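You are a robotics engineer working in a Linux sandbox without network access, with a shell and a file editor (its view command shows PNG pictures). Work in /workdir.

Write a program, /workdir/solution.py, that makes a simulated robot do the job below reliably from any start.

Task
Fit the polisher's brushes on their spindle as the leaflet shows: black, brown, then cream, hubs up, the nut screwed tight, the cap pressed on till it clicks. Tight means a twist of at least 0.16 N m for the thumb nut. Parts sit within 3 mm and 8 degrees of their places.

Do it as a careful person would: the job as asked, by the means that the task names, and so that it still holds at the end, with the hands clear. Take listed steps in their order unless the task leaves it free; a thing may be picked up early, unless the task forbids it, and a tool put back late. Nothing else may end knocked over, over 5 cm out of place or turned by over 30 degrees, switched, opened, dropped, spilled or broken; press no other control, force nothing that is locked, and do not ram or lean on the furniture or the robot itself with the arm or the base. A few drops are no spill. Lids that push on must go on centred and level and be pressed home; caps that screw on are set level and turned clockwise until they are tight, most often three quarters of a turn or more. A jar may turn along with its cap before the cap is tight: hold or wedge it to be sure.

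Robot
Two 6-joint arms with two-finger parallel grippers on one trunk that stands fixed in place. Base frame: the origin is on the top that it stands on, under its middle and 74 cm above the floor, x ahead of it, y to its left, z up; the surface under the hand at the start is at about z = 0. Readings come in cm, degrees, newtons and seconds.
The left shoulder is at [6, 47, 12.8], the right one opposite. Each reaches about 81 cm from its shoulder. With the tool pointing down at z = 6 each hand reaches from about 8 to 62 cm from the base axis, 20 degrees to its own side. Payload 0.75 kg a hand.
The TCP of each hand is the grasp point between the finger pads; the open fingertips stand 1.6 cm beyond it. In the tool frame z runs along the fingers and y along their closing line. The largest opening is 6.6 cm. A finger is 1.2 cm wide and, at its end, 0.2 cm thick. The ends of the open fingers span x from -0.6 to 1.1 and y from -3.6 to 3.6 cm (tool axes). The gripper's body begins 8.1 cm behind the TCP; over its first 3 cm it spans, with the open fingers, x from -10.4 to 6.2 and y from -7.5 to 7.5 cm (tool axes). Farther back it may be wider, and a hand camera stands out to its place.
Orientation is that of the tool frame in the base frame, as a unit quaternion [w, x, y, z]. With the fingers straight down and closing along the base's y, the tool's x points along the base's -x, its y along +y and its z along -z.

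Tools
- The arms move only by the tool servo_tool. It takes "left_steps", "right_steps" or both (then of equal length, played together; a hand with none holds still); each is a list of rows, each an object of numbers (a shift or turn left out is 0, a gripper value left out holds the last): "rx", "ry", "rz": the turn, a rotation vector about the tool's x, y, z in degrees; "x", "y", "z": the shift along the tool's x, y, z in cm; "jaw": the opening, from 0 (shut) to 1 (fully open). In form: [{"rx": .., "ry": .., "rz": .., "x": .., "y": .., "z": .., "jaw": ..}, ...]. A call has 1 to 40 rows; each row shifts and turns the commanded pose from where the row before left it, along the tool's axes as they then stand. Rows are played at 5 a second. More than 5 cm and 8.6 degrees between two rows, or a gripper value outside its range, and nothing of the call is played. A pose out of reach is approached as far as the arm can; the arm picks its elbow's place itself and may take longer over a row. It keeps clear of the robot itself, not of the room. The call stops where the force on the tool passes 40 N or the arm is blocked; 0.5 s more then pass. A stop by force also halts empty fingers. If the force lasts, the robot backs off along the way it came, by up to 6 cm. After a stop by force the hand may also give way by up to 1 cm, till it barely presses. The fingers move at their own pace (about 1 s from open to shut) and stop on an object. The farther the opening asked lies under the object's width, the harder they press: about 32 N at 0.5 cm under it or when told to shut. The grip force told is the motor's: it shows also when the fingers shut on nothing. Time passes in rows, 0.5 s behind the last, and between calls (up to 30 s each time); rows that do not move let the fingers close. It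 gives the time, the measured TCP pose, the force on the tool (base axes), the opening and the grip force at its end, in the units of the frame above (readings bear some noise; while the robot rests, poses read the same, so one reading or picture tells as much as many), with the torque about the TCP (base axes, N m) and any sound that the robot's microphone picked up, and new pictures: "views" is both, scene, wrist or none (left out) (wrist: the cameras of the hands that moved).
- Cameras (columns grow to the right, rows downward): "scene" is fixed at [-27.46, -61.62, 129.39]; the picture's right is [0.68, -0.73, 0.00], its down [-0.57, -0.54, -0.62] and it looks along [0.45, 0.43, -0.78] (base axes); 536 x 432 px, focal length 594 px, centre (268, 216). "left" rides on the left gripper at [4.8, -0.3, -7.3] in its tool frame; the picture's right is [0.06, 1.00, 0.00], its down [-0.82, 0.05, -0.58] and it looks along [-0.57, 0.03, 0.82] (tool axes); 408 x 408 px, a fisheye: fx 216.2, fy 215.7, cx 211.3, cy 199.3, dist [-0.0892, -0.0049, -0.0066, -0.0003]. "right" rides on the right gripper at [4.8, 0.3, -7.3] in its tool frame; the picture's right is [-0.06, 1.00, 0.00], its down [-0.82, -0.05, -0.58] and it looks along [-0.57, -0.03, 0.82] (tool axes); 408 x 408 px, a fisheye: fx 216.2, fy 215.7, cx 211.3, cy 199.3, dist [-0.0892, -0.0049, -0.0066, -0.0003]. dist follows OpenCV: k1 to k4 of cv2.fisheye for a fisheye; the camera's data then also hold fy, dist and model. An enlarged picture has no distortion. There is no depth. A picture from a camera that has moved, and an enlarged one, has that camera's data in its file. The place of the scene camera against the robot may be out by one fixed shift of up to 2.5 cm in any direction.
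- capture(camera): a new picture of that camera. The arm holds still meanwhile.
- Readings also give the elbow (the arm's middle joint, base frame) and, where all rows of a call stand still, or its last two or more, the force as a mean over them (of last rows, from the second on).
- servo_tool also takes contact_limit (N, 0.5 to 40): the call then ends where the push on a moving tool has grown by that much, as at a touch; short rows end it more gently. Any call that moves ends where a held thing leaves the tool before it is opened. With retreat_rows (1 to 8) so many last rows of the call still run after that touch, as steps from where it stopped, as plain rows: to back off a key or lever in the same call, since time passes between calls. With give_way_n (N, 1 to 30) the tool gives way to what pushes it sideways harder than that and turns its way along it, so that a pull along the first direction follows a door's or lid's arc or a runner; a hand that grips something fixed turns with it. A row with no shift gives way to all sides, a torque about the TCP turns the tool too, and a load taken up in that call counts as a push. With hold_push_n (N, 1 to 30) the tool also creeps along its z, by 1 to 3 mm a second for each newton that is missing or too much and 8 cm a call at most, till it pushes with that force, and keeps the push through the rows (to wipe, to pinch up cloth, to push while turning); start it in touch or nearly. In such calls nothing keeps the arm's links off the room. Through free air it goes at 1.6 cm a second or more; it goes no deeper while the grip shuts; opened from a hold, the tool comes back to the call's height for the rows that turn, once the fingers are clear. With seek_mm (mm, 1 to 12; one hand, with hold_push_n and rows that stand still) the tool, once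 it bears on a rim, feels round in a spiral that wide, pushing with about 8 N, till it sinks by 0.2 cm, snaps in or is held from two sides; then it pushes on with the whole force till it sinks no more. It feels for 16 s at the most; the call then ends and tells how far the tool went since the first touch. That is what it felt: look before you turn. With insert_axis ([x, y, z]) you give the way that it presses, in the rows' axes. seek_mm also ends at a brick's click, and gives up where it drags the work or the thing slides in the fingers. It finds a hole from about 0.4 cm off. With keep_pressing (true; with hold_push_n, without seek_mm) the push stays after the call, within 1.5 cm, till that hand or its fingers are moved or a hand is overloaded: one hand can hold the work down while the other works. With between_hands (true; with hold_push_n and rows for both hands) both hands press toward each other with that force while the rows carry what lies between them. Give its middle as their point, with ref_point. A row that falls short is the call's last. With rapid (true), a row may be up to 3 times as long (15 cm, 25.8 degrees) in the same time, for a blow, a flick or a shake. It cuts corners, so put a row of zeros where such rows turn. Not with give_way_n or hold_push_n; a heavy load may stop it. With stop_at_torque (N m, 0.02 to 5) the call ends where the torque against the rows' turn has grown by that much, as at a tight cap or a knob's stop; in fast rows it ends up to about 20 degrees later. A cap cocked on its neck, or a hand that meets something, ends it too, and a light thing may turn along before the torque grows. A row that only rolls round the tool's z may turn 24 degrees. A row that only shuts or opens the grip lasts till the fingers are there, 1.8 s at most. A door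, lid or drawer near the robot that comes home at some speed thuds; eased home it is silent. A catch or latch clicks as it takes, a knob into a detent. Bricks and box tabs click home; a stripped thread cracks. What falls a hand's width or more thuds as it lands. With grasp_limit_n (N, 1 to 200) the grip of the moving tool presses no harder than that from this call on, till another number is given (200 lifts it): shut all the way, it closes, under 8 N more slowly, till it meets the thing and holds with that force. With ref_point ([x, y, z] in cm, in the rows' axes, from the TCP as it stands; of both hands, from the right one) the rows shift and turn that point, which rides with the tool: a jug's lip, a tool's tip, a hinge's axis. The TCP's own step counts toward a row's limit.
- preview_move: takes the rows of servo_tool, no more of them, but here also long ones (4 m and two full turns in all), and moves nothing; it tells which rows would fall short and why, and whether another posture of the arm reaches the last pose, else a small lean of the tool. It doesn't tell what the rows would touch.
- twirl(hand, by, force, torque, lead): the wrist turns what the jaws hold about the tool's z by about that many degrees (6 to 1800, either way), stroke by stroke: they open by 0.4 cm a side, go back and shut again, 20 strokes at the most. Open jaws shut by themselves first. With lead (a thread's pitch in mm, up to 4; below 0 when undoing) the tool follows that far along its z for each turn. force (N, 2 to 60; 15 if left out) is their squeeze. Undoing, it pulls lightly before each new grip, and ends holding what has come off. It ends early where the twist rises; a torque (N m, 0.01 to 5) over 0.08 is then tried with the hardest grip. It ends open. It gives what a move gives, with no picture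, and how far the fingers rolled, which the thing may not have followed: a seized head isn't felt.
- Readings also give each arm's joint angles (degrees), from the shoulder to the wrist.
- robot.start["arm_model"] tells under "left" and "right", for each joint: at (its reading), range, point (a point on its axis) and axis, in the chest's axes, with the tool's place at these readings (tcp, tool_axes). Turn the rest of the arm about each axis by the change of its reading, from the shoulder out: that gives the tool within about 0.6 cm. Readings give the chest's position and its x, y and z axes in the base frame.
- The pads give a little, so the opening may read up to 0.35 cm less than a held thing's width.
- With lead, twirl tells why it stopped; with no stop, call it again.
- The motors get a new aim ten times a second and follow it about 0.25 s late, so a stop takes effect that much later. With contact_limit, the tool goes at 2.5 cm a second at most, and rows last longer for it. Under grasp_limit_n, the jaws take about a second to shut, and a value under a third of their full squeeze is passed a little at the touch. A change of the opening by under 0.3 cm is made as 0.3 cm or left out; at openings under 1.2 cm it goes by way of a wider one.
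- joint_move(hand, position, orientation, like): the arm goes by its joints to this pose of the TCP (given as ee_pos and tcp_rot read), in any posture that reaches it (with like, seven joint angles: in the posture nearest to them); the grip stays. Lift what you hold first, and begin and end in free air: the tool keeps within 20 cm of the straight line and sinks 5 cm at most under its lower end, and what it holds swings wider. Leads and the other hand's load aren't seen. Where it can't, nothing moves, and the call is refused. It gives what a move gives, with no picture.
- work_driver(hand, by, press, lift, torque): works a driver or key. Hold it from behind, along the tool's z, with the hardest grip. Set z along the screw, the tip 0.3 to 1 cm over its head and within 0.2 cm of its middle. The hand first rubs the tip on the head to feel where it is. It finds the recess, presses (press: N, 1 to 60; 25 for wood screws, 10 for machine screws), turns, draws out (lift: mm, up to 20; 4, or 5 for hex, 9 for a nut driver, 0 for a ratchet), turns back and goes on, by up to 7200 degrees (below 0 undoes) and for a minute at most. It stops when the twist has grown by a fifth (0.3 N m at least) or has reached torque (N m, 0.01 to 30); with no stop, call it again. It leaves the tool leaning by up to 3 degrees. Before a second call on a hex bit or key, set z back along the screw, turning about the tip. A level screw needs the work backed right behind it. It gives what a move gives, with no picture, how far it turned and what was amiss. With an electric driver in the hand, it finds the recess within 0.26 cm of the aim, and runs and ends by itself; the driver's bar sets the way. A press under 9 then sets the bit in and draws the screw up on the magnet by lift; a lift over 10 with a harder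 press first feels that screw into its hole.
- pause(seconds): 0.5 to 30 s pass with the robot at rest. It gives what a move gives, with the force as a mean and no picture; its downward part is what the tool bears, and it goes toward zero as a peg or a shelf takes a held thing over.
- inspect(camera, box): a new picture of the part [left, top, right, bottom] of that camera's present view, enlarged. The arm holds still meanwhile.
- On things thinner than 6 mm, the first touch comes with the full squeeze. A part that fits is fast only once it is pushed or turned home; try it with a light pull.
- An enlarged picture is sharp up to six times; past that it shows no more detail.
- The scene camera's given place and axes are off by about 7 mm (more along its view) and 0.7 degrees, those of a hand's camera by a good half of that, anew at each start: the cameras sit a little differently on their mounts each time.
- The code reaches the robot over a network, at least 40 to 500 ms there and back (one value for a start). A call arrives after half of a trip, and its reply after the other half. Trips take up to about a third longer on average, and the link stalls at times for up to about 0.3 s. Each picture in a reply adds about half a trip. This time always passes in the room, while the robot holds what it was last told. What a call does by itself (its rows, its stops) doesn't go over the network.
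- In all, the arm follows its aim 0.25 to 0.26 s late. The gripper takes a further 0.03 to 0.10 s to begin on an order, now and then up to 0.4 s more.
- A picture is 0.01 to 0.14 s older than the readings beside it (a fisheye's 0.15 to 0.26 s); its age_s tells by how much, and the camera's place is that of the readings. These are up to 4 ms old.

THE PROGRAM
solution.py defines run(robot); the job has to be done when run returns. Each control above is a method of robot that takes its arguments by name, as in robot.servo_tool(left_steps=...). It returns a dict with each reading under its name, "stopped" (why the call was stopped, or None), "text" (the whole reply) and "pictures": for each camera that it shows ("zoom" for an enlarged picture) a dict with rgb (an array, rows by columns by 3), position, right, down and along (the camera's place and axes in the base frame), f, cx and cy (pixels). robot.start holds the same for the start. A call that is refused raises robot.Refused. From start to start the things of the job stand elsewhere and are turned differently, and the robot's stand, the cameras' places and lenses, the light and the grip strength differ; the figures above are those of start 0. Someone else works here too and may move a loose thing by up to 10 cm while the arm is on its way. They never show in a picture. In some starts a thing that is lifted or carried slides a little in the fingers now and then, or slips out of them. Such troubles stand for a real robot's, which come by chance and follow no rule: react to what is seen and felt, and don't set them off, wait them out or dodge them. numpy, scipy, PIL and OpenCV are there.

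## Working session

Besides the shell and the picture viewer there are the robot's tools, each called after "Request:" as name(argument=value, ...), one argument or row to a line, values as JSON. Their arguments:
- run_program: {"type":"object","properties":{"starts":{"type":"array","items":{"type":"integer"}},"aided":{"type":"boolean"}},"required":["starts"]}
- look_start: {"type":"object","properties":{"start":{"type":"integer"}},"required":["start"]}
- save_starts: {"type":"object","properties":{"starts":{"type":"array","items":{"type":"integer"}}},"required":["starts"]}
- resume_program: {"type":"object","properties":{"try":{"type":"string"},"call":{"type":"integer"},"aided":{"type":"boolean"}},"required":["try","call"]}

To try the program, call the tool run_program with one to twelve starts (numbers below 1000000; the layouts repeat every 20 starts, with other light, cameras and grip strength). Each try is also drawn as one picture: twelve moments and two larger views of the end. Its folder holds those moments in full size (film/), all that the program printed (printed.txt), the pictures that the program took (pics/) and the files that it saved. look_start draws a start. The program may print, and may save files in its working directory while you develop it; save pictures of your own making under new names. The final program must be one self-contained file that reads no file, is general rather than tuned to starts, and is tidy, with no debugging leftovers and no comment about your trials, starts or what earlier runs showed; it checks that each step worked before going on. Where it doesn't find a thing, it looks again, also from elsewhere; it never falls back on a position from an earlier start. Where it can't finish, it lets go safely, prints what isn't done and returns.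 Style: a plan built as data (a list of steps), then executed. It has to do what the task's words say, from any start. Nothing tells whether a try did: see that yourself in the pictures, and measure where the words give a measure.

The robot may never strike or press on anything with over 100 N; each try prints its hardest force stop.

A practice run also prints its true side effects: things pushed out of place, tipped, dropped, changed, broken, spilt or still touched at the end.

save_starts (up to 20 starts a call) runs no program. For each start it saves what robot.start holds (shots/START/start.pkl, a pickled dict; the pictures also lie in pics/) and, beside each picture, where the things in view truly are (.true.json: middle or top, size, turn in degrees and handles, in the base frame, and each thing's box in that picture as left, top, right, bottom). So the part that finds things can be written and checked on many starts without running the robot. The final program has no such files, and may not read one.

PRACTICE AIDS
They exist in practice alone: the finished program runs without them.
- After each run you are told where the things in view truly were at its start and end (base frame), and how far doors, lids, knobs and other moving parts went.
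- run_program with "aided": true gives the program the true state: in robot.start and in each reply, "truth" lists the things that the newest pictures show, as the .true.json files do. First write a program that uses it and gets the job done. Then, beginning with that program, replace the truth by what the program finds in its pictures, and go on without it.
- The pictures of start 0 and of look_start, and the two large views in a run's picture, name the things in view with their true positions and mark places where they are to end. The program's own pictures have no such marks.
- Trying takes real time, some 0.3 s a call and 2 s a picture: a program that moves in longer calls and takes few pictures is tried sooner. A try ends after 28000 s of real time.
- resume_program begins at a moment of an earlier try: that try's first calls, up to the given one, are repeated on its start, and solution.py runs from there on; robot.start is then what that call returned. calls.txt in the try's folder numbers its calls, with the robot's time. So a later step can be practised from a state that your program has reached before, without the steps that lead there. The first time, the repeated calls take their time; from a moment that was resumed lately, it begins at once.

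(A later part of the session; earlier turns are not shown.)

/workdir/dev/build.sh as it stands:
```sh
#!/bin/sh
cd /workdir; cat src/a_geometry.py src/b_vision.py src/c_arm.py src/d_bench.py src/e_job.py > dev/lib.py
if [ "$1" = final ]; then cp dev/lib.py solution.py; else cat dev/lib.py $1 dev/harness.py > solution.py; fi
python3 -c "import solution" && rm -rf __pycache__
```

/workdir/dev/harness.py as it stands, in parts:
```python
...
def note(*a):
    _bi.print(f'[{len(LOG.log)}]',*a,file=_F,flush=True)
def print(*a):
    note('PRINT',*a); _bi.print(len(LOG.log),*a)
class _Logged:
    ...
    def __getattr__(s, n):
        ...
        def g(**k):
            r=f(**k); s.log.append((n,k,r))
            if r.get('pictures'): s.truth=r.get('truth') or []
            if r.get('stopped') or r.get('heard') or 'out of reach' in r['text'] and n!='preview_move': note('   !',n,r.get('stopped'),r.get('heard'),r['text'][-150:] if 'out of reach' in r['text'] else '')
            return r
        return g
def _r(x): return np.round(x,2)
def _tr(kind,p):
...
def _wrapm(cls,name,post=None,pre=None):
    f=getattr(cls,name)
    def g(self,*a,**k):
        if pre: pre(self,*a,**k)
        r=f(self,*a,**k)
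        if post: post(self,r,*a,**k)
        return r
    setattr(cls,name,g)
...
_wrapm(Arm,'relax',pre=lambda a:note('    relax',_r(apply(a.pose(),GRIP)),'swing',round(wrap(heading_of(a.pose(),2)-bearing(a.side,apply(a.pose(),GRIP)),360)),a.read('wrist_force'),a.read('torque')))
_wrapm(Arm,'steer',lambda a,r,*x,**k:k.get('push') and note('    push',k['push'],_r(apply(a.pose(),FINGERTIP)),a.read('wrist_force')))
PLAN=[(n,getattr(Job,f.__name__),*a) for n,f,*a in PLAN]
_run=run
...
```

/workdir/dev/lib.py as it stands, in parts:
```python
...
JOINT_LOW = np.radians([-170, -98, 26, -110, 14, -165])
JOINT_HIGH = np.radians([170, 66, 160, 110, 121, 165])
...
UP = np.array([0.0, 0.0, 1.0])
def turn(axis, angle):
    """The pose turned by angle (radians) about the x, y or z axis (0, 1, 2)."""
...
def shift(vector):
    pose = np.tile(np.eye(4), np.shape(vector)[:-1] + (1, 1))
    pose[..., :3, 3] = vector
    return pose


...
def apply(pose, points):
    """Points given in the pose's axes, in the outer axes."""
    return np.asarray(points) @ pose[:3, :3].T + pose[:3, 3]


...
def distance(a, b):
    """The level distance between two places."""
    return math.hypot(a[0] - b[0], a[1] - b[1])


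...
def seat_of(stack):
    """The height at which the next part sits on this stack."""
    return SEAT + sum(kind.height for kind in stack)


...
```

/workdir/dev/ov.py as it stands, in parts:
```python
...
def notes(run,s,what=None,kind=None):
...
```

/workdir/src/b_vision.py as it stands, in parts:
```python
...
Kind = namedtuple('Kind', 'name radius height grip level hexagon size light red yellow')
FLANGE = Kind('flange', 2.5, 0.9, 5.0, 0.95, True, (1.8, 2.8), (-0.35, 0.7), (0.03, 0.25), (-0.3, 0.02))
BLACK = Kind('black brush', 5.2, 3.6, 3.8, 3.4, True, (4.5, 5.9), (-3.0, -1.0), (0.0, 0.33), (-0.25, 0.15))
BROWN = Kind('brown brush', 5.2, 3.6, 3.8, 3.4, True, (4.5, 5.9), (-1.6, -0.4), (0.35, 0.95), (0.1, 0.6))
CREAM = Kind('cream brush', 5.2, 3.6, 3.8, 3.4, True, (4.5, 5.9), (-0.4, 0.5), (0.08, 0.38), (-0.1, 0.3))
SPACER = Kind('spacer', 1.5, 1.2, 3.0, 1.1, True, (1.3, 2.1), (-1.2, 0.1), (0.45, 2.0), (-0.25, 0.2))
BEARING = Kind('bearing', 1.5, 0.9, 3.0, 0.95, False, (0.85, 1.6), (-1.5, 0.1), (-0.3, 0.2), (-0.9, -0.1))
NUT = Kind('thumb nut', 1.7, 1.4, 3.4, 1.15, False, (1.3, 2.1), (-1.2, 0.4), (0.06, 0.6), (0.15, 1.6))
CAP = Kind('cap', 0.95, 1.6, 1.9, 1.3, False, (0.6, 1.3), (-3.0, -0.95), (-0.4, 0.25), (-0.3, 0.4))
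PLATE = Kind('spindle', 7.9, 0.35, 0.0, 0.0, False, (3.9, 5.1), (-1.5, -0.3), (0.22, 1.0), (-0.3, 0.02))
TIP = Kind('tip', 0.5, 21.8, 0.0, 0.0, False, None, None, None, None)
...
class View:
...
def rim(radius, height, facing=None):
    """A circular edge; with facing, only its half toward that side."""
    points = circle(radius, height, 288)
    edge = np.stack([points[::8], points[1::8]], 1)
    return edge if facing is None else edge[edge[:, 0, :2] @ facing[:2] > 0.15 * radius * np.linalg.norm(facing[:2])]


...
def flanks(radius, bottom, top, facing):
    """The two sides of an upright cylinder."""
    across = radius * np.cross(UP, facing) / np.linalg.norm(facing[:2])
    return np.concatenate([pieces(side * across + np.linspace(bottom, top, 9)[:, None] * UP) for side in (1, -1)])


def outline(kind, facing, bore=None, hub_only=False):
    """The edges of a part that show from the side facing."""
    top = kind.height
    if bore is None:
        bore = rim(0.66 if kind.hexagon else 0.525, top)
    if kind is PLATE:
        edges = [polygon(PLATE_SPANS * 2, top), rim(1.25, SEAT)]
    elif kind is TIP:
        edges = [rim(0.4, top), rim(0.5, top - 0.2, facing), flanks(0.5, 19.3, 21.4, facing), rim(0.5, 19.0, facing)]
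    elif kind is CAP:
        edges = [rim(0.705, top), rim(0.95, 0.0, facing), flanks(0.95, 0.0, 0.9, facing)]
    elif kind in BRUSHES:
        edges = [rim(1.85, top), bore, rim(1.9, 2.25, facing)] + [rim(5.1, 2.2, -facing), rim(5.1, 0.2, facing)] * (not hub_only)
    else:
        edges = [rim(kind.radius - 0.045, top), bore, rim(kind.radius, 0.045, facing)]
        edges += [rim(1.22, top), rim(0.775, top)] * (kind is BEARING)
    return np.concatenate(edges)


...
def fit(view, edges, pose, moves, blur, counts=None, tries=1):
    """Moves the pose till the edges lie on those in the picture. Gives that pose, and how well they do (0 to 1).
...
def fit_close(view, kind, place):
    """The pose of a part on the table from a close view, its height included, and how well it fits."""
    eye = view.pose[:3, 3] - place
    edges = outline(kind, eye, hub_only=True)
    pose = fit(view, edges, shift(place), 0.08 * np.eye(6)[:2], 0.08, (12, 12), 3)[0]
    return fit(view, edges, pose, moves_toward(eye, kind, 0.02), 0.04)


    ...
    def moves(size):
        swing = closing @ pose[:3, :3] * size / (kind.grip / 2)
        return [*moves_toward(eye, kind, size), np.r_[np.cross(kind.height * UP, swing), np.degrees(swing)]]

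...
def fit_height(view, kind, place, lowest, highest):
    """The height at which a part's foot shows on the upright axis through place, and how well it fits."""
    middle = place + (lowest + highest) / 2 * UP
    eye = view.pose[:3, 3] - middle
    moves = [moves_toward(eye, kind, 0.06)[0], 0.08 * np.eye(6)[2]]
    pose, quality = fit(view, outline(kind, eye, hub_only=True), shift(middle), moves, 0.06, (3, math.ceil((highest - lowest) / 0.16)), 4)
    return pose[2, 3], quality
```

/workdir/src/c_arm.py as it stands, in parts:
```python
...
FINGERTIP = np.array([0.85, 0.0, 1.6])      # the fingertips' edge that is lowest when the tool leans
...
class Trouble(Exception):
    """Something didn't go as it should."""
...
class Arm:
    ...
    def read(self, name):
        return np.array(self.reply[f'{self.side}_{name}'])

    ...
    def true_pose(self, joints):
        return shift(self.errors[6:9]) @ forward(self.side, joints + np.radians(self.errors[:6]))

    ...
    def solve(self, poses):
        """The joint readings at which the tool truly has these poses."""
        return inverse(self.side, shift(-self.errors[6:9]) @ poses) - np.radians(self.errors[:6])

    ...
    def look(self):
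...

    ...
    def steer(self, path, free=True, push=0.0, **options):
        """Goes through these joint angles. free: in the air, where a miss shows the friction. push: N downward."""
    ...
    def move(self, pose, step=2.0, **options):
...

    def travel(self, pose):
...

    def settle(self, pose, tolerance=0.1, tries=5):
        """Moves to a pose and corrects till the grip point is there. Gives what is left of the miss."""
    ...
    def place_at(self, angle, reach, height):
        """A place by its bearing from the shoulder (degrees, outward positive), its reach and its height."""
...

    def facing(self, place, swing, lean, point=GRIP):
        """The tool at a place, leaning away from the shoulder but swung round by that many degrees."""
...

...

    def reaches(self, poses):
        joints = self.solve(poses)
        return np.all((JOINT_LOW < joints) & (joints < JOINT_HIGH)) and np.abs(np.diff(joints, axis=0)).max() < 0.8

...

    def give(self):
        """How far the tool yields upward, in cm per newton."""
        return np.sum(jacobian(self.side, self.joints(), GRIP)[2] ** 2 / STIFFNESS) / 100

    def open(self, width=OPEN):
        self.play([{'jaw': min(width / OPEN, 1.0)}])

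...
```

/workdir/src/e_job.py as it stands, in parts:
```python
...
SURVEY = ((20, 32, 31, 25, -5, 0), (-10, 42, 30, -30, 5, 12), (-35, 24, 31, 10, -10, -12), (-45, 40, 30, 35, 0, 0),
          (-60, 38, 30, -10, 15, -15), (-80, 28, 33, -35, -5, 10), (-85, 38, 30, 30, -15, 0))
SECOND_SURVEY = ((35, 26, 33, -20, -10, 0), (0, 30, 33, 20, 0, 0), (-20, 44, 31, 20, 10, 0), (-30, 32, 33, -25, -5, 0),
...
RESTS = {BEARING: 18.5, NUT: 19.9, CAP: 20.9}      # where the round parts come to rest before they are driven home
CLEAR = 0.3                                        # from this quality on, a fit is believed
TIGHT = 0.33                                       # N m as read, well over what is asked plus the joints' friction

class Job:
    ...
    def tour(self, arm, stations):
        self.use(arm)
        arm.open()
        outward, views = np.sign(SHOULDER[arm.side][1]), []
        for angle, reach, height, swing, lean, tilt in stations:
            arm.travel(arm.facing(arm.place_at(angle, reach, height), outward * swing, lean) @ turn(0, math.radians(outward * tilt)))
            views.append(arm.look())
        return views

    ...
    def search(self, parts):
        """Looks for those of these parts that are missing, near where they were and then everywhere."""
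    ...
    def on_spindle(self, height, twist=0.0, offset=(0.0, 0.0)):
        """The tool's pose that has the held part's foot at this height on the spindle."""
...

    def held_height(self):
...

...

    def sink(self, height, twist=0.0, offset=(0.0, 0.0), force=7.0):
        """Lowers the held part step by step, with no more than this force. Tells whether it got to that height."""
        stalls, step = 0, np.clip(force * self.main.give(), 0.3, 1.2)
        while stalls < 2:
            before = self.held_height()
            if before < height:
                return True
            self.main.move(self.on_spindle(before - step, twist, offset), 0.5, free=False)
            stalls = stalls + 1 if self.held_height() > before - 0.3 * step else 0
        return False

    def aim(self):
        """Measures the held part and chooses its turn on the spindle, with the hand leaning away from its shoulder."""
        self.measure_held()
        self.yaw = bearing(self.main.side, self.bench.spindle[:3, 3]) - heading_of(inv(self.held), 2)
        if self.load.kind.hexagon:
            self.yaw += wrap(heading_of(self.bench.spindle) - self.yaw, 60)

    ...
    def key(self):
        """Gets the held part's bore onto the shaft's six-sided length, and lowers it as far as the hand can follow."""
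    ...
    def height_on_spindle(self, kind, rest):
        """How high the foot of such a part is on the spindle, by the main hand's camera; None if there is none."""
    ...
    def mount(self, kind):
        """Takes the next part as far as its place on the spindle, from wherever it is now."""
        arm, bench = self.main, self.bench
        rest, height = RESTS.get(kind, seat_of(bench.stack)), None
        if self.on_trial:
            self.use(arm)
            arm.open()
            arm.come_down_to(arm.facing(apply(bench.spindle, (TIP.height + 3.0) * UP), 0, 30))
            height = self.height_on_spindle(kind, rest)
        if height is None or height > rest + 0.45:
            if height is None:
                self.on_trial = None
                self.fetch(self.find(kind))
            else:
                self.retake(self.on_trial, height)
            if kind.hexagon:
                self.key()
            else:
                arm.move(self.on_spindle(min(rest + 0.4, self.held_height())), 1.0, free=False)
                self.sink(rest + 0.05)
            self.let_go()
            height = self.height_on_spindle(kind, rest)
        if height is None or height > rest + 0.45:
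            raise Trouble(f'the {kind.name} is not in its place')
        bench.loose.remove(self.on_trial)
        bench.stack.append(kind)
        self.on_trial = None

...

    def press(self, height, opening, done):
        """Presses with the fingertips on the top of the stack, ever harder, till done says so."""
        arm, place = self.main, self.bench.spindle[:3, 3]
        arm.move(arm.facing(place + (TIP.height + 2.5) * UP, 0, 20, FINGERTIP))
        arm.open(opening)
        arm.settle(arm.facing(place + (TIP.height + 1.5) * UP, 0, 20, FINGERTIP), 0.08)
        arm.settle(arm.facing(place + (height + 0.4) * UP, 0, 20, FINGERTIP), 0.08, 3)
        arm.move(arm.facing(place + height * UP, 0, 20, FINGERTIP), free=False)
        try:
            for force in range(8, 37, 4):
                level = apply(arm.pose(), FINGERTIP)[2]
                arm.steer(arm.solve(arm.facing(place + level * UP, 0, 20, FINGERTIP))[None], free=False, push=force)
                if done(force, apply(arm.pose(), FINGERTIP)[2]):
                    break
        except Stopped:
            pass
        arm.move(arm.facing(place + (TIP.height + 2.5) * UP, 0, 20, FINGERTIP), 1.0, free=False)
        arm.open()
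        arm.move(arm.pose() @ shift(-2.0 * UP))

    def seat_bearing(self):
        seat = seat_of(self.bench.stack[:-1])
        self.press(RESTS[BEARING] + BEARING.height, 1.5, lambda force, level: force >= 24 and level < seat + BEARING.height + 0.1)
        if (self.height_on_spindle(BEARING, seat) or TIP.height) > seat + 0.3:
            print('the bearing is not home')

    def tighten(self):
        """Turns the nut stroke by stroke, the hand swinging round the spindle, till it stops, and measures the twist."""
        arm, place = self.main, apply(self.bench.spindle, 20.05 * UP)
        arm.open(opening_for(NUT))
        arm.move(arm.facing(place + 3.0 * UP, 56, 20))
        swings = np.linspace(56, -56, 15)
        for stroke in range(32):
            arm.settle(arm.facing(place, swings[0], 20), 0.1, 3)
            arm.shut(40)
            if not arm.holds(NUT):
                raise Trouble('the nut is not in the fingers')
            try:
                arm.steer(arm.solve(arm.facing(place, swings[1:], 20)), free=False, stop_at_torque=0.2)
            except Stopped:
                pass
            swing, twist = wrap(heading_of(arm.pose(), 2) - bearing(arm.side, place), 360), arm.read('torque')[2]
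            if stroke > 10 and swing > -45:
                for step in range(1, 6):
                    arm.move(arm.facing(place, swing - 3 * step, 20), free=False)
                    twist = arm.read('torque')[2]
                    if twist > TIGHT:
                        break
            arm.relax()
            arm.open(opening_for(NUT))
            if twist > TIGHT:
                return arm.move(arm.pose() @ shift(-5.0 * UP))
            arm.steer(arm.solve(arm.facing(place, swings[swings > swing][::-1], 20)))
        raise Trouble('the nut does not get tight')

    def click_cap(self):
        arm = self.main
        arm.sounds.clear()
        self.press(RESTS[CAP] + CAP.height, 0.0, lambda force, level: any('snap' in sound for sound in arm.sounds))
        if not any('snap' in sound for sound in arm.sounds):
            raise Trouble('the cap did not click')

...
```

```bash
cd /workdir && cp -r src bak/src2 && python3 - <<'E'
import re
def sub(f,a,b):
    s=open(f).read(); assert s.count(a)==1,(f,a,s.count(a)); open(f,'w').write(s.replace(a,b))
V='src/b_vision.py'; J='src/e_job.py'; A='src/c_arm.py'
sub(V,"3.8, 3.4, True, (4.5, 5.9), (-3.0","3.8, 3.3, True, (4.5, 5.9), (-3.0")
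sub(V,"3.8, 3.4, True, (4.5, 5.9), (-1.6","3.8, 3.3, True, (4.5, 5.9), (-1.6")
sub(V,"3.8, 3.4, True, (4.5, 5.9), (-0.4","3.8, 3.3, True, (4.5, 5.9), (-0.4")
sub(V,"1.5, 1.2, 3.0, 1.1,","1.5, 1.2, 3.0, 1.0,")
sub(V,"3.4, 1.15,","3.4, 1.0,")
sub(V,"Kind('cap', 0.95, 1.6, 1.9, 1.3,","Kind('cap', 0.93, 1.6, 1.9, 1.05,")
sub(V,"Kind('bearing', 1.5,","Kind('bearing', 1.52,")
sub(V,"[rim(0.705, top), rim(0.95, 0.0, facing), flanks(0.95, 0.0, 0.9, facing)]","[rim(0.69, top), rim(0.93, 0.0, facing), flanks(0.93, 0.0, 0.9, facing)]")
sub(V,"[rim(1.22, top), rim(0.775, top)]","[rim(1.236, top), rim(0.785, top)]")
sub(V,"""    pose, quality = fit(view, outline(kind, eye, hub_only=True), shift(middle), moves, 0.06, (3, math.ceil((highest - lowest) / 0.16)), 4)
""","""    edges = outline(kind, eye, hub_only=True)
    edges = edges[(edges[:, 0, :2] @ eye[:2] > 0) | (abs(edges[:, 0] @ moves[0][:3]) > 0.8 * 0.06)]
    pose, quality = fit(view, edges, shift(middle), moves, 0.06, (3, math.ceil((highest - lowest) / 0.16)), 4)
""")
sub(J,"(-85, 38, 30, 30, -15, 0))","(-85, 38, 30, 30, -8, 0))")
sub(J,"""            arm.travel(arm.facing(arm.place_at(angle, reach, height), outward * swing, lean) @ turn(0, math.radians(outward * tilt)))
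            views.append(arm.look())
""","""            pose = arm.facing(arm.place_at(angle, reach, height), outward * swing, lean) @ turn(0, math.radians(outward * tilt))
            arm.travel(arm.nearest(pose))
            views.append(arm.look())
""")
sub(A,"""    def reaches(self, poses):""","""    def nearest(self, pose):
        \"\"\"This pose, or one like it that keeps within the joints' ranges.\"\"\"
        return self.true_pose(np.clip(self.solve(pose), JOINT_LOW + 0.03, JOINT_HIGH - 0.03))

    def reaches(self, poses):""")
s=open(J).read()
a=s.index("    def sink("); b=s.index("    def aim(")
s=s[:a]+'''    def sink(self, height, twist=0.0, offset=(0.0, 0.0)):
        """Lowers the held part step by step, with a light push where it stops. Tells whether it got to that height."""
        push = 0.0
        while push < 8:
            before = self.held_height()
            if before < height:
                return True
            self.main.move(self.on_spindle(before - 0.35, twist, offset), 0.5, free=False, push=push)
            push = push + 3.0 if self.held_height() > before - 0.12 else 0.0
        return False

'''+s[b:]
a=s.index("    def press("); b=s.index("    def tighten(")
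s=s[:a]+'''    def press(self, height, opening, done):
        """Presses with the fingertips on the top of the stack, ever harder, till done says so."""
        arm, place = self.main, self.bench.spindle[:3, 3]
        arm.move(arm.facing(place + (TIP.height + 2.5) * UP, 0, 20, FINGERTIP))
        arm.open(opening)
        arm.settle(arm.facing(place + max(TIP.height + 0.8, height + 0.8) * UP, 0, 20, FINGERTIP), 0.08)
        arm.settle(arm.facing(place + (height + 0.4) * UP, 0, 20, FINGERTIP), 0.08, 3)
        arm.move(arm.facing(place + height * UP, 0, 20, FINGERTIP), free=False)
        force, level = 8, apply(arm.pose(), FINGERTIP)[2]
        try:
            while force <= 44:
                arm.steer(arm.solve(arm.facing(place + level * UP, 0, 20, FINGERTIP))[None], free=False, push=force)
                before, level = level, apply(arm.pose(), FINGERTIP)[2]
                if done(force, before - level, level):
                    break
                force += 4 * (level > before - 0.25)
        except Stopped:
            pass
        arm.move(arm.facing(place + (TIP.height + 2.5) * UP, 0, 20, FINGERTIP), 1.0, free=False)
        arm.open()
        arm.move(arm.pose() @ shift(-2.0 * UP))

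    def seat_bearing(self):
        seat = seat_of(self.bench.stack[:-1])
        height = self.height_on_spindle(BEARING, RESTS[BEARING]) or RESTS[BEARING]
        for _ in range(3):
            self.press(height + BEARING.height, 1.5,
                       lambda force, sunk, level: force >= 24 and sunk < 0.1 and level < seat + BEARING.height + 0.15)
            height = self.height_on_spindle(BEARING, seat) or height
            if height < seat + 0.2:
                return
        raise Trouble('the bearing does not go home')

'''+s[b:]
s=s.replace("lambda force, level: any('snap'","lambda *_: any('snap'")
s=s.replace("""        rest, height = RESTS.get(kind, seat_of(bench.stack)), None
""","""        rest, height = RESTS.get(kind, seat_of(bench.stack)), None
        highest = TIP.height - 1.0 if kind is BEARING else rest + 0.45
""").replace("height > rest + 0.45:","height > highest:")
s=s.replace("""        swings = np.linspace(56, -56, 15)
""","""        swings, frictions = np.linspace(56, -56, 15), []
""").replace("""            if stroke > 10 and swing > -45:
""","""            frictions += [twist] * (swing < -45)
            tight = np.median(frictions or [0.15]) + TIGHT
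            if stroke > 10 and swing > -45:
""").replace("if twist > TIGHT:","if twist > tight:").replace("range(1, 6):\n                    arm.move(arm.facing(place, swing - 3","range(1, 8):\n                    arm.move(arm.facing(place, swing - 3")
s=s.replace("TIGHT = 0.33                                       # N m as read, well over what is asked plus the joints' friction","TIGHT = 0.28                                       # N m beyond the joints' friction: well over what is asked")
open(J,'w').write(s)
s=open(A).read()
a=s.index("    def give("); b=s.index("    def open(")
open(A,'w').write(s[:a]+s[b:])
H='dev/harness.py'
sub(H,"""            return r
        return g
def _r""","""            if 'left the tool' in str(r.get('stopped')) or 'thud' in str(r.get('heard')):
                s.pause(seconds=1.0); T=s.capture(camera='scene').get('truth') or []; 
                note('   AFTERDROP',[(t['name'],t['centre'],t['yaw'],t['tilt']) for t in T if t['tilt']>6 or (t['foot_top_z'][0]>.15 and not _onsp(t,T))])
            return r
        return g
def _onsp(t,T): return JOB.bench.spindle is not None and distance(t['centre'],JOB.bench.spindle[:3,3])<1.2
def _r""")
sub(H,"PLAN=[(n,","""def _setjob(j,r):
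    global JOB; JOB=j
_wrapm(Job,'__init__',pre=_setjob)
PLAN=[(n,""")
sub(H,"k.get('push') and note","(k.get('push') or 0)>7 and note")
E
sh dev/build.sh && grep -n "give" src/*.py | head
```

```text
src/a_geometry.py:50:    """Points given in the pose's axes, in the outer axes."""
src/b_vision.py:116:# An outline is a stack of short pieces of edge, each given by its two ends, with the part's foot at the origin.
src/c_arm.py:72:        """Notes how the arm stood for this view, and gives it its camera's true pose."""
```

Request:
run_program(
  starts=[13,14,15,16,17,18,19,0,11,3,10,22],
  aided=true,
)

```text
start 13: the program ran to its end; ended at 1119 s after 673 calls; force stops 0; side effects: none; picture: runs/024_start13/film.png
truly, at the start (base frame, cm): brush flange middle [42.6, -0.2, 0.5], turned -53.0 degrees; wheel brush middle [43.2, 16.4, 1.8], turned -74.0 degrees; spacer ring middle [30.3, 37.1, 0.6], turned -7.0 degrees; wheel brush middle [36.0, -27.8, 1.8], turned -83.0 degrees; spacer ring middle [22.2, -5.1, 0.6], turned 3.0 degrees; wheel brush middle [47.9, 36.6, 1.8], turned -21.0 degrees; brush flange middle [29.6, -9.8, 0.5], turned -53.0 degrees; ball bearing middle [14.9, -12.1, 0.5], turned -126.0 degrees; thumb nut middle [7.7, -5.1, 0.7], turned -103.0 degrees; end cap middle [28.3, -2.2, 0.8], turned 177.0 degrees; leaflet middle [63.8, -29.9, 13.3], turned -83.0 degrees
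truly, at the end (base frame, cm): wheel brush middle [30.8, 6.0, 5.7], turned -90.0 degrees; wheel brush middle [30.8, 6.0, 10.5], turned 30.0 degrees; wheel brush middle [30.8, 6.0, 15.3], turned -91.0 degrees; brush flange middle [30.8, 6.0, 17.5], turned -91.0 degrees; ball bearing middle [30.8, 6.0, 18.4], turned -88.0 degrees; thumb nut middle [30.8, 6.0, 19.7], turned -50.0 degrees; end cap middle [30.8, 6.0, 21.6], turned -131.0 degrees
669 All steps are done.
cpu 26 calls 673

start 14: the program ran to its end; ended at 984 s after 655 calls; force stops 0; side effects: none; picture: runs/024_start14/film.png
truly, at the start (base frame, cm): brush flange middle [35.9, 33.7, 0.5], turned 86.0 degrees; wheel brush middle [45.7, 14.4, 1.8], turned 126.0 degrees; spacer ring middle [45.3, 1.8, 0.6], turned 171.0 degrees; wheel brush middle [46.7, -7.5, 1.8], turned 81.0 degrees; spacer ring middle [32.2, -22.4, 0.6], turned 153.0 degrees; wheel brush middle [36.8, 48.1, 1.8], turned -100.0 degrees; brush flange middle [34.9, -7.4, 0.5], turned -107.0 degrees; ball bearing middle [18.5, -5.4, 0.5], turned 78.0 degrees; thumb nut middle [29.4, 9.1, 0.7], turned -8.0 degrees; end cap middle [19.7, 34.3, 0.8], turned 99.0 degrees
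truly, at the end (base frame, cm): brush flange middle [35.8, 6.0, 17.6], turned 91.0 degrees; wheel brush middle [35.8, 6.0, 5.7], turned 89.0 degrees; wheel brush middle [35.8, 6.0, 10.5], turned 90.0 degrees; wheel brush middle [35.8, 6.0, 15.3], turned -152.0 degrees; ball bearing middle [35.8, 6.0, 18.6], turned 90.0 degrees; thumb nut middle [35.8, 6.0, 19.7], turned -126.0 degrees; end cap middle [35.8, 6.0, 21.6], turned 106.0 degrees
651 All steps are done.
cpu 23 calls 655

start 15: the program ran to its end; ended at 136 s after 68 calls; force stops 0; side effects: none; picture: runs/024_start15/film.png
truly, at the start (base frame, cm): brush flange middle [17.2, 19.4, 0.5], turned -100.0 degrees; wheel brush middle [33.3, 36.4, 1.8], turned -117.0 degrees; spacer ring middle [20.3, 46.7, 0.6], turned -7.0 degrees; wheel brush middle [0.8, 13.9, 1.8], turned 71.0 degrees; spacer ring middle [30.0, -21.2, 0.6], turned 85.0 degrees; wheel brush middle [30.8, 63.2, 1.8], turned -57.0 degrees; brush flange middle [31.7, -1.4, 0.5], turned 92.0 degrees; ball bearing middle [35.8, 12.3, 0.5], turned -125.0 degrees; thumb nut middle [5.3, -9.1, 0.7], turned 95.0 degrees; end cap middle [37.6, 25.3, 0.8], turned 42.0 degrees
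truly, at the end (base frame, cm): brush flange middle [17.2, 19.4, 0.5], turned -100.0 degrees; wheel brush middle [33.3, 36.4, 1.8], turned -117.0 degrees; spacer ring middle [20.3, 46.7, 0.6], turned -7.0 degrees; wheel brush middle [0.8, 13.9, 1.8], turned 71.0 degrees; spacer ring middle [30.0, -21.2, 0.6], turned 85.0 degrees; wheel brush middle [30.8, 63.2, 1.8], turned -57.0 degrees; brush flange middle [31.7, -1.4, 0.5], turned 92.0 degrees; ball bearing middle [35.8, 12.3, 0.5], turned -125.0 degrees; thumb nut middle [5.3, -9.1, 0.7], turned 95.0 degrees; end cap middle [37.6, 25.3, 0.8], turned 42.0 degrees
49 no hand can get at the spacer: trying again
52 no hand can get at the spacer: trying again
55 no hand can get at the spacer: trying again
58 no hand can get at the spacer: trying again
61 no hand can get at the spacer: trying again
64 Stopped: no hand can get at the spacer. Not done: move aside what lies too near the spindle; fit the lower flange; fit the black brush; fit the lower spacer; fit the brown brush; fit the upper spacer; fit the cream brush; fit the upper flange; fit the bearing; press the bearing home; set the thumb nut on; screw the thumb nut tight; set the cap on; press the cap till it clicks.
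cpu 13 calls 68

start 16: the program ran to its end; ended at 1080 s after 692 calls; force stops 1, the hardest at 40 N; side effects: none; picture: runs/024_start16/film.png
truly, at the start (base frame, cm): brush flange middle [15.5, -2.3, 0.5], turned -147.0 degrees; wheel brush middle [40.5, 9.8, 1.8], turned 52.0 degrees; spacer ring middle [32.9, 31.1, 0.6], turned -67.0 degrees; wheel brush middle [44.8, -32.4, 1.8], turned 131.0 degrees; spacer ring middle [39.5, -18.4, 0.6], turned -159.0 degrees; wheel brush middle [45.3, 26.4, 1.8], turned 125.0 degrees; brush flange middle [43.8, -49.5, 0.5], turned 36.0 degrees; ball bearing middle [28.1, -14.5, 0.5], turned 164.0 degrees; thumb nut middle [43.4, -8.5, 0.7], turned -74.0 degrees; end cap middle [34.3, -19.4, 0.8], turned 30.0 degrees
truly, at the end (base frame, cm): wheel brush middle [35.8, -9.0, 5.7], turned 30.0 degrees; wheel brush middle [35.8, -9.0, 10.5], turned 149.0 degrees; wheel brush middle [35.8, -9.0, 15.3], turned 31.0 degrees; brush flange middle [35.8, -9.0, 17.5], turned 90.0 degrees; ball bearing middle [35.8, -9.0, 18.4], turned -174.0 degrees; thumb nut middle [35.8, -9.0, 19.7], turned -154.0 degrees; end cap middle [35.8, -9.0, 21.6], turned 64.0 degrees
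317 stopped in row 4 (right hand): the held thing left the tool; the commanded pose is now the measured one: trying again
340 stopped in row 5 (right hand): the held thing left the tool; the commanded pose is now the measured one: trying again
688 All steps are done.
cpu 25 calls 692

start 17: the program ran to its end; ended at 1146 s after 657 calls; force stops 0; side effects: none; picture: runs/024_start17/film.png
truly, at the start (base frame, cm): brush flange middle [18.4, -0.5, 0.5], turned -21.0 degrees; wheel brush middle [47.7, 21.5, 1.8], turned -140.0 degrees; spacer ring middle [31.2, 14.6, 0.6], turned 11.0 degrees; wheel brush middle [20.9, -26.8, 1.8], turned -170.0 degrees; spacer ring middle [27.0, -8.7, 0.6], turned 123.0 degrees; wheel brush middle [35.6, 38.0, 1.8], turned 148.0 degrees; brush flange middle [43.3, 3.5, 0.5], turned 171.0 degrees; ball bearing middle [29.1, -39.5, 0.5], turned -50.0 degrees; thumb nut middle [25.5, -16.5, 0.7], turned -38.0 degrees; end cap middle [11.5, 12.5, 0.8], turned -77.0 degrees; leaflet middle [55.0, -25.7, 13.3], turned -80.0 degrees
truly, at the end (base frame, cm): wheel brush middle [30.8, 1.0, 5.7], turned -149.0 degrees; wheel brush middle [30.8, 1.0, 10.5], turned -151.0 degrees; wheel brush middle [30.8, 1.0, 15.3], turned 90.0 degrees; brush flange middle [30.8, 1.0, 17.5], turned -150.0 degrees; ball bearing middle [30.8, 1.0, 18.4], turned 81.0 degrees; thumb nut middle [30.8, 1.0, 19.7], turned -58.0 degrees; end cap middle [30.8, 1.0, 21.6], turned -44.0 degrees
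653 All steps are done.
cpu 23 calls 657

start 18: the program ran to its end; ended at 1024 s after 702 calls; force stops 0; side effects: none; picture: runs/024_start18/film.png
truly, at the start (base frame, cm): brush flange middle [13.4, 4.9, 0.5], turned -68.0 degrees; wheel brush middle [45.9, 7.4, 1.8], turned 24.0 degrees; spacer ring middle [17.3, 12.8, 0.6], turned 73.0 degrees; wheel brush middle [58.4, -6.5, 1.8], turned 4.0 degrees; spacer ring middle [37.8, -11.5, 0.6], turned 164.0 degrees; wheel brush middle [61.8, 13.7, 1.8], turned 30.0 degrees; brush flange middle [29.8, -19.8, 0.5], turned 92.0 degrees; ball bearing middle [34.2, 9.3, 0.5], turned 7.0 degrees; thumb nut middle [26.0, 23.6, 0.7], turned 66.0 degrees; end cap middle [27.3, 4.1, 0.8], turned 120.0 degrees; leaflet middle [61.6, -36.2, 13.3], turned -100.0 degrees
truly, at the end (base frame, cm): brush flange middle [35.8, 1.0, 17.5], turned -30.0 degrees; wheel brush middle [35.8, 1.0, 5.7], turned 30.0 degrees; spacer ring middle [35.8, 1.0, 12.9], turned 89.0 degrees; wheel brush middle [35.8, 1.0, 10.5], turned -34.0 degrees; wheel brush middle [35.8, 1.0, 15.3], turned 29.0 degrees; ball bearing middle [35.8, 1.0, 18.4], turned 25.0 degrees; thumb nut middle [35.8, 1.0, 19.7], turned 81.0 degrees; end cap middle [35.8, 1.0, 21.6], turned 149.0 degrees; leaflet middle [61.6, -36.2, 13.3], turned -100.0 degrees
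97 stopped in row 4 (left hand): the held thing left the tool; the commanded pose is now the measured one: trying again
698 All steps are done.
cpu 26 calls 702

start 19: the program ran to its end; ended at 1353 s after 677 calls; force stops 0; side effects: none; picture: runs/024_start19/film.png
truly, at the start (base frame, cm): brush flange middle [17.7, 3.1, 0.5], turned -146.0 degrees; wheel brush middle [55.6, 4.2, 1.8], turned 8.0 degrees; spacer ring middle [28.1, 30.8, 0.6], turned -106.0 degrees; wheel brush middle [39.5, -11.7, 1.8], turned -130.0 degrees; spacer ring middle [14.6, -7.8, 0.6], turned 157.0 degrees; wheel brush middle [46.2, 29.3, 1.8], turned -152.0 degrees; brush flange middle [24.5, -29.3, 0.5], turned -158.0 degrees; ball bearing middle [44.0, -32.2, 0.5], turned 46.0 degrees; thumb nut middle [29.5, 7.4, 0.7], turned 136.0 degrees; end cap middle [29.3, 13.2, 0.8], turned 55.0 degrees; leaflet middle [61.3, -32.8, 13.3], turned -90.0 degrees
truly, at the end (base frame, cm): wheel brush middle [35.8, 1.0, 5.7], turned -30.0 degrees; spacer ring middle [35.8, 1.0, 12.9], turned -90.0 degrees; wheel brush middle [35.8, 1.0, 10.5], turned -29.0 degrees; spacer ring middle [35.8, 1.0, 8.1], turned -150.0 degrees; wheel brush middle [35.8, 1.0, 15.3], turned 148.0 degrees; brush flange middle [35.8, 1.0, 17.5], turned -32.0 degrees; ball bearing middle [35.8, 1.0, 18.4], turned 108.0 degrees; thumb nut middle [35.8, 1.0, 19.7], turned 123.0 degrees; end cap middle [35.8, 1.0, 21.6], turned 69.0 degrees
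673 All steps are done.
cpu 27 calls 677

start 0: the program ran to its end; ended at 1077 s after 651 calls; force stops 0; side effects: none; picture: runs/024_start0/film.png
truly, at the start (base frame, cm): brush flange middle [15.5, 7.2, 0.5], turned 165.0 degrees; wheel brush middle [54.2, 12.6, 1.8], turned -71.0 degrees; spacer ring middle [43.5, 22.8, 0.6], turned 107.0 degrees; wheel brush middle [41.7, -16.9, 1.8], turned -144.0 degrees; spacer ring middle [54.2, -2.3, 0.6], turned 39.0 degrees; wheel brush middle [39.8, 37.0, 1.8], turned -168.0 degrees; brush flange middle [44.8, -29.4, 0.5], turned 19.0 degrees; ball bearing middle [16.0, -2.0, 0.5], turned 19.0 degrees; thumb nut middle [25.8, 21.1, 0.7], turned -137.0 degrees; end cap middle [29.6, 1.4, 0.8], turned 84.0 degrees
truly, at the end (base frame, cm): wheel brush middle [35.8, 1.0, 5.7], turned -90.0 degrees; spacer ring middle [35.8, 1.0, 12.9], turned 91.0 degrees; wheel brush middle [35.8, 1.0, 10.5], turned 151.0 degrees; wheel brush middle [35.8, 1.0, 15.3], turned 150.0 degrees; brush flange middle [35.8, 1.0, 17.5], turned 149.0 degrees; ball bearing middle [35.8, 1.0, 18.4], turned 42.0 degrees; thumb nut middle [35.8, 1.0, 19.7], turned -126.0 degrees; end cap middle [35.8, 1.0, 21.6], turned 47.0 degrees
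61 the cap is not in the fingers: trying again
647 All steps are done.
cpu 24 calls 651

start 11: the program ran to its end; ended at 1216 s after 695 calls; force stops 0; side effects: none; picture: runs/024_start11/film.png
truly, at the start (base frame, cm): brush flange middle [48.9, 12.7, 0.5], turned 73.0 degrees; wheel brush middle [43.0, 25.4, 1.8], turned 2.0 degrees; spacer ring middle [26.7, 8.0, 0.6], turned -82.0 degrees; wheel brush middle [42.5, -4.4, 1.8], turned -61.0 degrees; spacer ring middle [15.2, 17.3, 0.6], turned 76.0 degrees; wheel brush middle [36.0, 46.7, 1.8], turned -154.0 degrees; brush flange middle [49.8, -18.7, 0.5], turned -112.0 degrees; ball bearing middle [16.3, -0.4, 0.5], turned -120.0 degrees; thumb nut middle [33.6, 22.8, 0.7], turned -168.0 degrees; end cap middle [42.2, 7.6, 0.8], turned 149.0 degrees
truly, at the end (base frame, cm): wheel brush middle [35.8, 11.0, 5.7], turned -30.0 degrees; wheel brush middle [35.8, 11.0, 10.5], turned -91.0 degrees; wheel brush middle [35.8, 11.0, 15.3], turned 151.0 degrees; brush flange middle [35.8, 11.0, 17.5], turned -89.0 degrees; ball bearing middle [35.8, 11.0, 18.4], turned -94.0 degrees; thumb nut middle [35.8, 11.0, 19.7], turned 149.0 degrees; end cap middle [35.8, 11.0, 21.6], turned -119.0 degrees
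224 the spacer is not in the fingers: trying again
691 All steps are done.
cpu 25 calls 695

start 3: the program ran to its end; ended at 1148 s after 814 calls; force stops 0; side effects: none; picture: runs/024_start3/film.png
truly, at the start (base frame, cm): brush flange middle [14.9, 29.2, 0.5], turned -46.0 degrees; wheel brush middle [43.6, 30.5, 1.8], turned 117.0 degrees; spacer ring middle [31.0, 33.2, 0.6], turned -11.0 degrees; wheel brush middle [50.3, 3.3, 1.8], turned -52.0 degrees; spacer ring middle [30.6, -30.9, 0.6], turned -26.0 degrees; wheel brush middle [10.2, 14.8, 1.8], turned -65.0 degrees; brush flange middle [32.9, -2.1, 0.5], turned 15.0 degrees; ball bearing middle [28.3, 8.9, 0.5], turned 3.0 degrees; thumb nut middle [18.6, -6.0, 0.7], turned -41.0 degrees; end cap middle [23.6, 2.3, 0.8], turned 179.0 degrees
truly, at the end (base frame, cm): brush flange middle [35.8, 11.0, 17.5], turned -87.0 degrees; wheel brush middle [35.8, 11.0, 5.7], turned 91.0 degrees; wheel brush middle [35.8, 11.0, 10.5], turned -28.0 degrees; spacer ring middle [35.8, 11.0, 12.9], turned 151.0 degrees; wheel brush middle [35.8, 11.0, 15.3], turned -32.0 degrees; ball bearing middle [35.8, 11.0, 18.4], turned -57.0 degrees; thumb nut middle [35.8, 11.0, 19.7], turned -11.0 degrees; end cap middle [35.8, 11.0, 21.6], turned -162.0 degrees
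511 the bearing does not go over the tip: trying again
810 All steps are done.
cpu 30 calls 814

start 10: the program ran to its end; ended at 1126 s after 718 calls; force stops 0; side effects: none; picture: runs/024_start10/film.png
truly, at the start (base frame, cm): brush flange middle [28.0, 6.4, 0.5], turned -177.0 degrees; wheel brush middle [49.3, -1.8, 1.8], turned 114.0 degrees; spacer ring middle [45.3, 10.8, 0.6], turned -92.0 degrees; wheel brush middle [42.4, -25.3, 1.8], turned 163.0 degrees; spacer ring middle [8.1, -25.6, 0.6], turned 7.0 degrees; wheel brush middle [38.6, 31.5, 1.8], turned -71.0 degrees; brush flange middle [47.4, -37.5, 0.5], turned 144.0 degrees; ball bearing middle [22.5, -20.6, 0.5], turned 125.0 degrees; thumb nut middle [15.0, 10.7, 0.7], turned -113.0 degrees; end cap middle [13.6, -23.5, 0.8], turned 110.0 degrees
truly, at the end (base frame, cm): wheel brush middle [30.8, -9.0, 5.7], turned 152.0 degrees; spacer ring middle [30.8, -9.0, 8.1], turned -151.0 degrees; wheel brush middle [30.8, -9.0, 10.5], turned -152.0 degrees; wheel brush middle [30.8, -9.0, 15.3], turned -150.0 degrees; brush flange middle [30.8, -9.0, 17.5], turned -145.0 degrees; thumb nut middle [30.8, -9.0, 19.7], turned -170.0 degrees; end cap middle [30.8, -9.0, 21.6], turned 111.0 degrees
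714 All steps are done.
cpu 25 calls 718

start 22: the program ran to its end; ended at 1110 s after 658 calls; force stops 0; side effects: none; picture: runs/024_start22/film.png
truly, at the start (base frame, cm): brush flange middle [26.3, 30.9, 0.5], turned -127.0 degrees; wheel brush middle [44.8, 30.7, 1.8], turned -104.0 degrees; spacer ring middle [23.8, 6.4, 0.6], turned 144.0 degrees; wheel brush middle [28.9, -18.0, 1.8], turned 11.0 degrees; spacer ring middle [47.1, 8.4, 0.6], turned -34.0 degrees; wheel brush middle [14.2, 20.8, 1.8], turned 88.0 degrees; brush flange middle [46.9, -35.7, 0.5], turned -14.0 degrees; ball bearing middle [25.9, -8.1, 0.5], turned 90.0 degrees; thumb nut middle [39.8, -9.0, 0.7], turned 102.0 degrees; end cap middle [46.2, -2.4, 0.8], turned 42.0 degrees
truly, at the end (base frame, cm): wheel brush middle [35.8, 1.0, 5.7], turned -146.0 degrees; wheel brush middle [35.8, 1.0, 10.5], turned 32.0 degrees; wheel brush middle [35.8, 1.0, 15.3], turned 90.0 degrees; brush flange middle [35.8, 1.0, 17.5], turned 150.0 degrees; ball bearing middle [35.8, 1.0, 18.4], turned 73.0 degrees; thumb nut middle [35.8, 1.0, 19.7], turned -168.0 degrees; end cap middle [35.8, 1.0, 21.6], turned 75.0 degrees
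654 All steps are done.
cpu 25 calls 658
```

```bash
cd /workdir && cat > dev/sum.py <<'E'
import sys,glob,re
for d in sorted(glob.glob(f'runs/{int(sys.argv[1]):03d}_start*'),key=lambda d:int(d.split('start')[1])):
    try: L=open(d+'/notes.txt').read().split('\n')
    except: continue
    ent=[];key=[];push=[];cur=None;tw=''
    for l in L:
        m=re.search(r'pick (\w+)',l)
        if m: cur=m.group(1)
        if ' sink 21.2 ' in l and 'False' in l: ent.append(cur[:3])
        if ' sink 17.35 ' in l and 'False' in l: key.append(cur[:3])
        m=re.search(r'push (\d+)',l)
        if m: 
            if not push or int(m.group(1))<push[-1]: push.append(0)
            push[-1]=int(m.group(1))
    cnt=lambda x:' '.join(f'{k}{x.count(k)}' for k in dict.fromkeys(x))
    i=[k for k,l in enumerate(L) if 'pick cap' in l]
    rl=[l for l in L[:i[-1]] if 'relax' in l][-4:] if i else []
    print(d.split('_')[1],'| entry',cnt(ent),'| key',cnt(key),'| push',push,'| twist',[l.split()[-1].strip(']') for l in rl],'|',[l for l in L if 'PRINT' in l][-1][:60] if any('PRINT' in l for l in L) else L[-3:])
    for l in L:
        if 'AFTERDROP' in l and '[]' not in l or ' ! ' in l and 'force' in l: print('     ',l[:200])
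E
python3 dev/sum.py 24; tail -3 runs/024_start15/notes.txt | cut -c1-200; grep "spindle \[\|survey" runs/024_start15/notes.txt | cut -c1-220
```

```text
start0 | entry  | key fla2 | push [24, 32] | twist ['0.13', '0.07', '-0.33', '0.61'] | [647] PRINT All steps are done.
start3 | entry bea15 | key bla1 fla1 | push [28, 16] | twist ['0.08', '0.27', '-0.19', '0.37'] | [810] PRINT All steps are done.
start10 | entry bea7 | key spa2 fla7 | push [24, 16] | twist ['-0.22', '0.06', '-0.16', '0.39'] | [714] PRINT All steps are done.
start11 | entry bea5 | key  | push [32, 16] | twist ['0.08', '0.05', '-0.11', '0.52'] | [691] PRINT All steps are done.
start13 | entry thu3 | key  | push [24, 16] | twist ['', '0.05', '-0.18', ''] | [669] PRINT All steps are done.
start14 | entry  | key spa2 | push [28, 20] | twist ['-0.22', '0.34', '-0.31', '0.43'] | [651] PRINT All steps are done.
start15 | entry  | key  | push [] | twist [] | [64] PRINT Stopped: no hand can get at the spacer. Not done:
start16 | entry  | key  | push [32, 16] | twist ['0.07', '0.08', '-0.28', '0.51'] | [688] PRINT All steps are done.
      [464]    ! servo_tool stopped in row 2 (right hand): the force on the tool passed its limit at 40 N (the readings are from after the stop); the commanded pose is now the measured one None 
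start17 | entry  | key  | push [24, 20] | twist ['-0.27', '', '', '0.38'] | [653] PRINT All steps are done.
start18 | entry bea1 | key spa1 | push [24, 16] | twist ['0.09', '', '-0.29', '0.56'] | [698] PRINT All steps are done.
start19 | entry  | key  | push [24, 16] | twist ['-0.09', '0.27', '-0.28', '0.48'] | [673] PRINT All steps are done.
start22 | entry  | key  | push [24, 24, 12] | twist ['0.09', '', '-0.11', '0.46'] | [654] PRINT All steps are done.
[58] PRINT no hand can get at the spacer: trying again
[61] PRINT no hand can get at the spacer: trying again
[64] PRINT Stopped: no hand can get at the spacer. Not done: move aside what lies too near the spindle; fit the lower flange; fit the black brush; fit the lower spacer; fit the brown brush; fit the up
[34] survey 14 [('flange', 9), ('flange', 7), ('black brush', 5), ('brown brush', 4), ('cream brush', 2), ('spacer', 8), ('spacer', 4), ('bearing', 7), ('thumb nut', 4), ('cap', 9), ('spindle', 6)] [25.35 20.99  0.  ]
[46] spindle [25.48 20.98  0.  ] 0.0 left 32.5 [array([ 1.24,  0.04,  0.01, -2.63,  2.31, -0.25,  0.35,  0.04,  0.05, -0.13,  0.53,  0.06,  0.39,  0.08, -0.08]), array([ 0.21,  0.12,  0.06,  0.04, -1.12,  3.52, -0.35, -0
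```

```bash
cd /workdir && awk '/pick bearing/{f=1} /PRINT/{if(f)exit} f' runs/024_start3/notes.txt | grep -v settle | cut -c1-150 | head -40;  awk '/height bearing/{f=1} /pick thumb/{if(f)exit} f' runs/024_start14/notes.txt | grep -v settle | cut -c1-150
```

```text
[324] pick bearing left [28.08  8.91  0.  ] lean 50 swing 48
[329]   close bearing [28.08  8.91  0.  ] -> [28.03  9.01  0.04] q 0.77 ([28.3, 8.9, 0.5], 3.0, 0)
[334]   take 2.81 33.3 in tool [ 0.13 -0.01  0.99] [-0.9  0.2  5.3]
[336] put bearing left [48. 46.  0.]
[339]   held bearing d [-0.03  0.05 -0.05] at [44.66 48.26  6.12] tilt 0.6 yaw 38.5 q 0.73 ([45.1, 48.0, 6.7], -19.0, 1)
[346] pick bearing left [48. 46.  0.] lean 30 swing -16
[351]   close bearing [48. 46.  0.] -> [47.93 45.98 -0.2 ] q 0.8 ([48.4, 45.8, 0.5], -19.0, 0)
[355]   take 2.89 32.5 in tool [0.16 0.   0.98] [-0.5 -1.3  2.9]
[360]   held bearing d [ 0.09 -0.04  0.06] at [35.55 11.01 23.77] tilt 0.4 yaw 26.4 q 0.78 ([35.7, 10.8, 24.2], -54.0, 0)
[373]   sink 21.2 0.0 [0. 0.] False [ 0.03  0.01 21.32] [-0.4 -0.4 12.3]
[375]   held bearing d [-0.   -0.01  0.04] at [35.66 11.1  22.01] tilt 0.4 yaw 27.0 q 0.76 ([35.8, 10.9, 22.4], -53.0, 1)
[382]   sink 21.2 0.0 [0. 0.] False [ 0.04  0.02 21.37] [-1.2  0.8 13.1]
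[384]   held bearing d [-0.   -0.02  0.  ] at [35.69 11.09 22.18] tilt 0.6 yaw 26.9 q 0.77 ([35.9, 10.9, 22.6], -53.0, 1)
[389]   sink 21.2 0.0 [0.15 0.  ] False [ 0.17  0.03 21.81] [ 0.1 -0.4 13.9]
[391]   held bearing d [-0.02  0.03  0.  ] at [35.72 11.09 22.4 ] tilt 0.2 yaw 27.6 q 0.78 ([35.9, 10.9, 22.8], -53.0, 0)
[400]   sink 21.2 0.0 [-0.15  0.  ] False [ 0.03 -0.02 21.39] [ 1.1 -1.7 13.9]
[402]   held bearing d [ 0.01  0.01 -0.  ] at [35.59 11.09 22.69] tilt 0.6 yaw 27.2 q 0.8 ([35.8, 10.9, 23.1], -53.0, 1)
[413]   sink 21.2 0.0 [0.   0.15] False [-0.01  0.05 21.39] [-0.4 -0.2 13.2]
[415]   held bearing d [0.05 0.02 0.08] at [35.98 11.35 22.36] tilt 0.2 yaw 27.1 q 0.78 ([36.2, 11.2, 22.8], -53.0, 0)
[424]   sink 21.2 0.0 [ 0.   -0.15] False [ 0.14 -0.22 21.9 ] [ 0.4 -0.2 13.3]
[426]   held bearing d [-0.03 -0.04 -0.07] at [35.49 10.91 22.41] tilt 0.3 yaw 27.1 q 0.78 ([35.7, 10.7, 22.8], -54.0, 1)
[436]   sink 21.2 0.0 [0.3 0. ] False [ 0.32  0.03 21.82] [ 1.4 -1.7 15.5]
[438]   held bearing d [-0.01  0.01 -0.02] at [35.89 10.8  22.63] tilt 0.1 yaw 27.1 q 0.78 ([36.1, 10.6, 23.1], -53.0, 0)
[451]   sink 21.2 0.0 [-0.3  0. ] False [-0.08 -0.03 21.36] [ 4.4 -5.9 13.1]
[453]   held bearing d [ 0.04 -0.06  0.02] at [35.46 11.37 22.74] tilt 1.9 yaw 27.1 q 0.77 ([35.6, 11.2, 23.2], -54.0, 2)
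[459]   sink 21.2 0.0 [0.15 0.15] False [ 0.27  0.16 21.89] [ 0.6 -1.4 14.9]
[461]   held bearing d [-0.01 -0.05 -0.04] at [35.89 11.11 22.45] tilt 0.7 yaw 27.2 q 0.79 ([36.1, 10.9, 22.9], -54.0, 1)
[470]   sink 21.2 0.0 [-0.15 -0.15] False [-0.02 -0.19 21.82] [ 1.5 -1.7 14.5]
[472]   held bearing d [-0.01  0.05 -0.01] at [35.41 11.09 22.59] tilt 0.1 yaw 27.1 q 0.79 ([35.6, 10.9, 23.0], -54.0, 0)
[481]   sink 21.2 0.0 [ 0.15 -0.15] False [ 0.32 -0.12 21.79] [ 1.3 -0.6 12.9]
[483]   held bearing d [ 0.03  0.02 -0.02] at [35.69 10.92 22.4 ] tilt 2.1 yaw 27.3 q 0.73 ([35.9, 10.7, 22.8], -54.0, 2)
[493]   sink 21.2 0.0 [-0.15  0.15] False [ 0.01  0.05 21.32] [ 1.5 -2.8  9.6]
[495]   held bearing d [-0.01 -0.01 -0.01] at [35.58 11.37 22.63] tilt 0.7 yaw 26.8 q 0.79 ([35.8, 11.2, 23.0], -55.0, 1)
[501]   sink 21.2 0.0 [0.45 0.  ] False [ 0.67  0.   21.76] [ 1.5 -1.8 13.8]
[503]   held bearing d [ 0.01 -0.02  0.02] at [35.9  10.84 22.46] tilt 0.8 yaw 27.1 q 0.77 ([36.1, 10.7, 22.9], -55.0, 1)
[510]   sink 21.2 0.0 [-0.45  0.  ] False [-0.31 -0.05 21.82] [-1.7  0.6 11.3]
[345]   height bearing 18.5 -> 18.67 q 0.69 ([35.8, 5.9, 19.1], 101.0, 0)
[346]   height bearing 18.5 -> 18.67 q 0.69 ([35.8, 5.9, 19.1], 101.0, 0)
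[358]     push 8 [36.02  6.6  19.4 ] [ 4.3 -5.9  7.4]
[359]     push 12 [36.01  6.6  19.39] [ 3.2 -5.2 10. ]
[360]     push 16 [36.02  6.58 19.11] [-6.6  8.3 15.3]
[361]     push 16 [36.03  6.58 19.12] [ 2.7 -4.4 15.3]
[362]     push 20 [36.01  6.61 19.1 ] [ 2.2 -3.4 16.7]
[363]     push 24 [35.97  6.68 18.97] [ 2.7 -3.4 21.5]
[364]     push 28 [35.97  6.67 18.95] [ 1.6 -3.1 22.3]
[368]   height bearing 18.0 -> 18.13 q 0.56 ([35.8, 6.0, 18.7], 101.0, 6)
```

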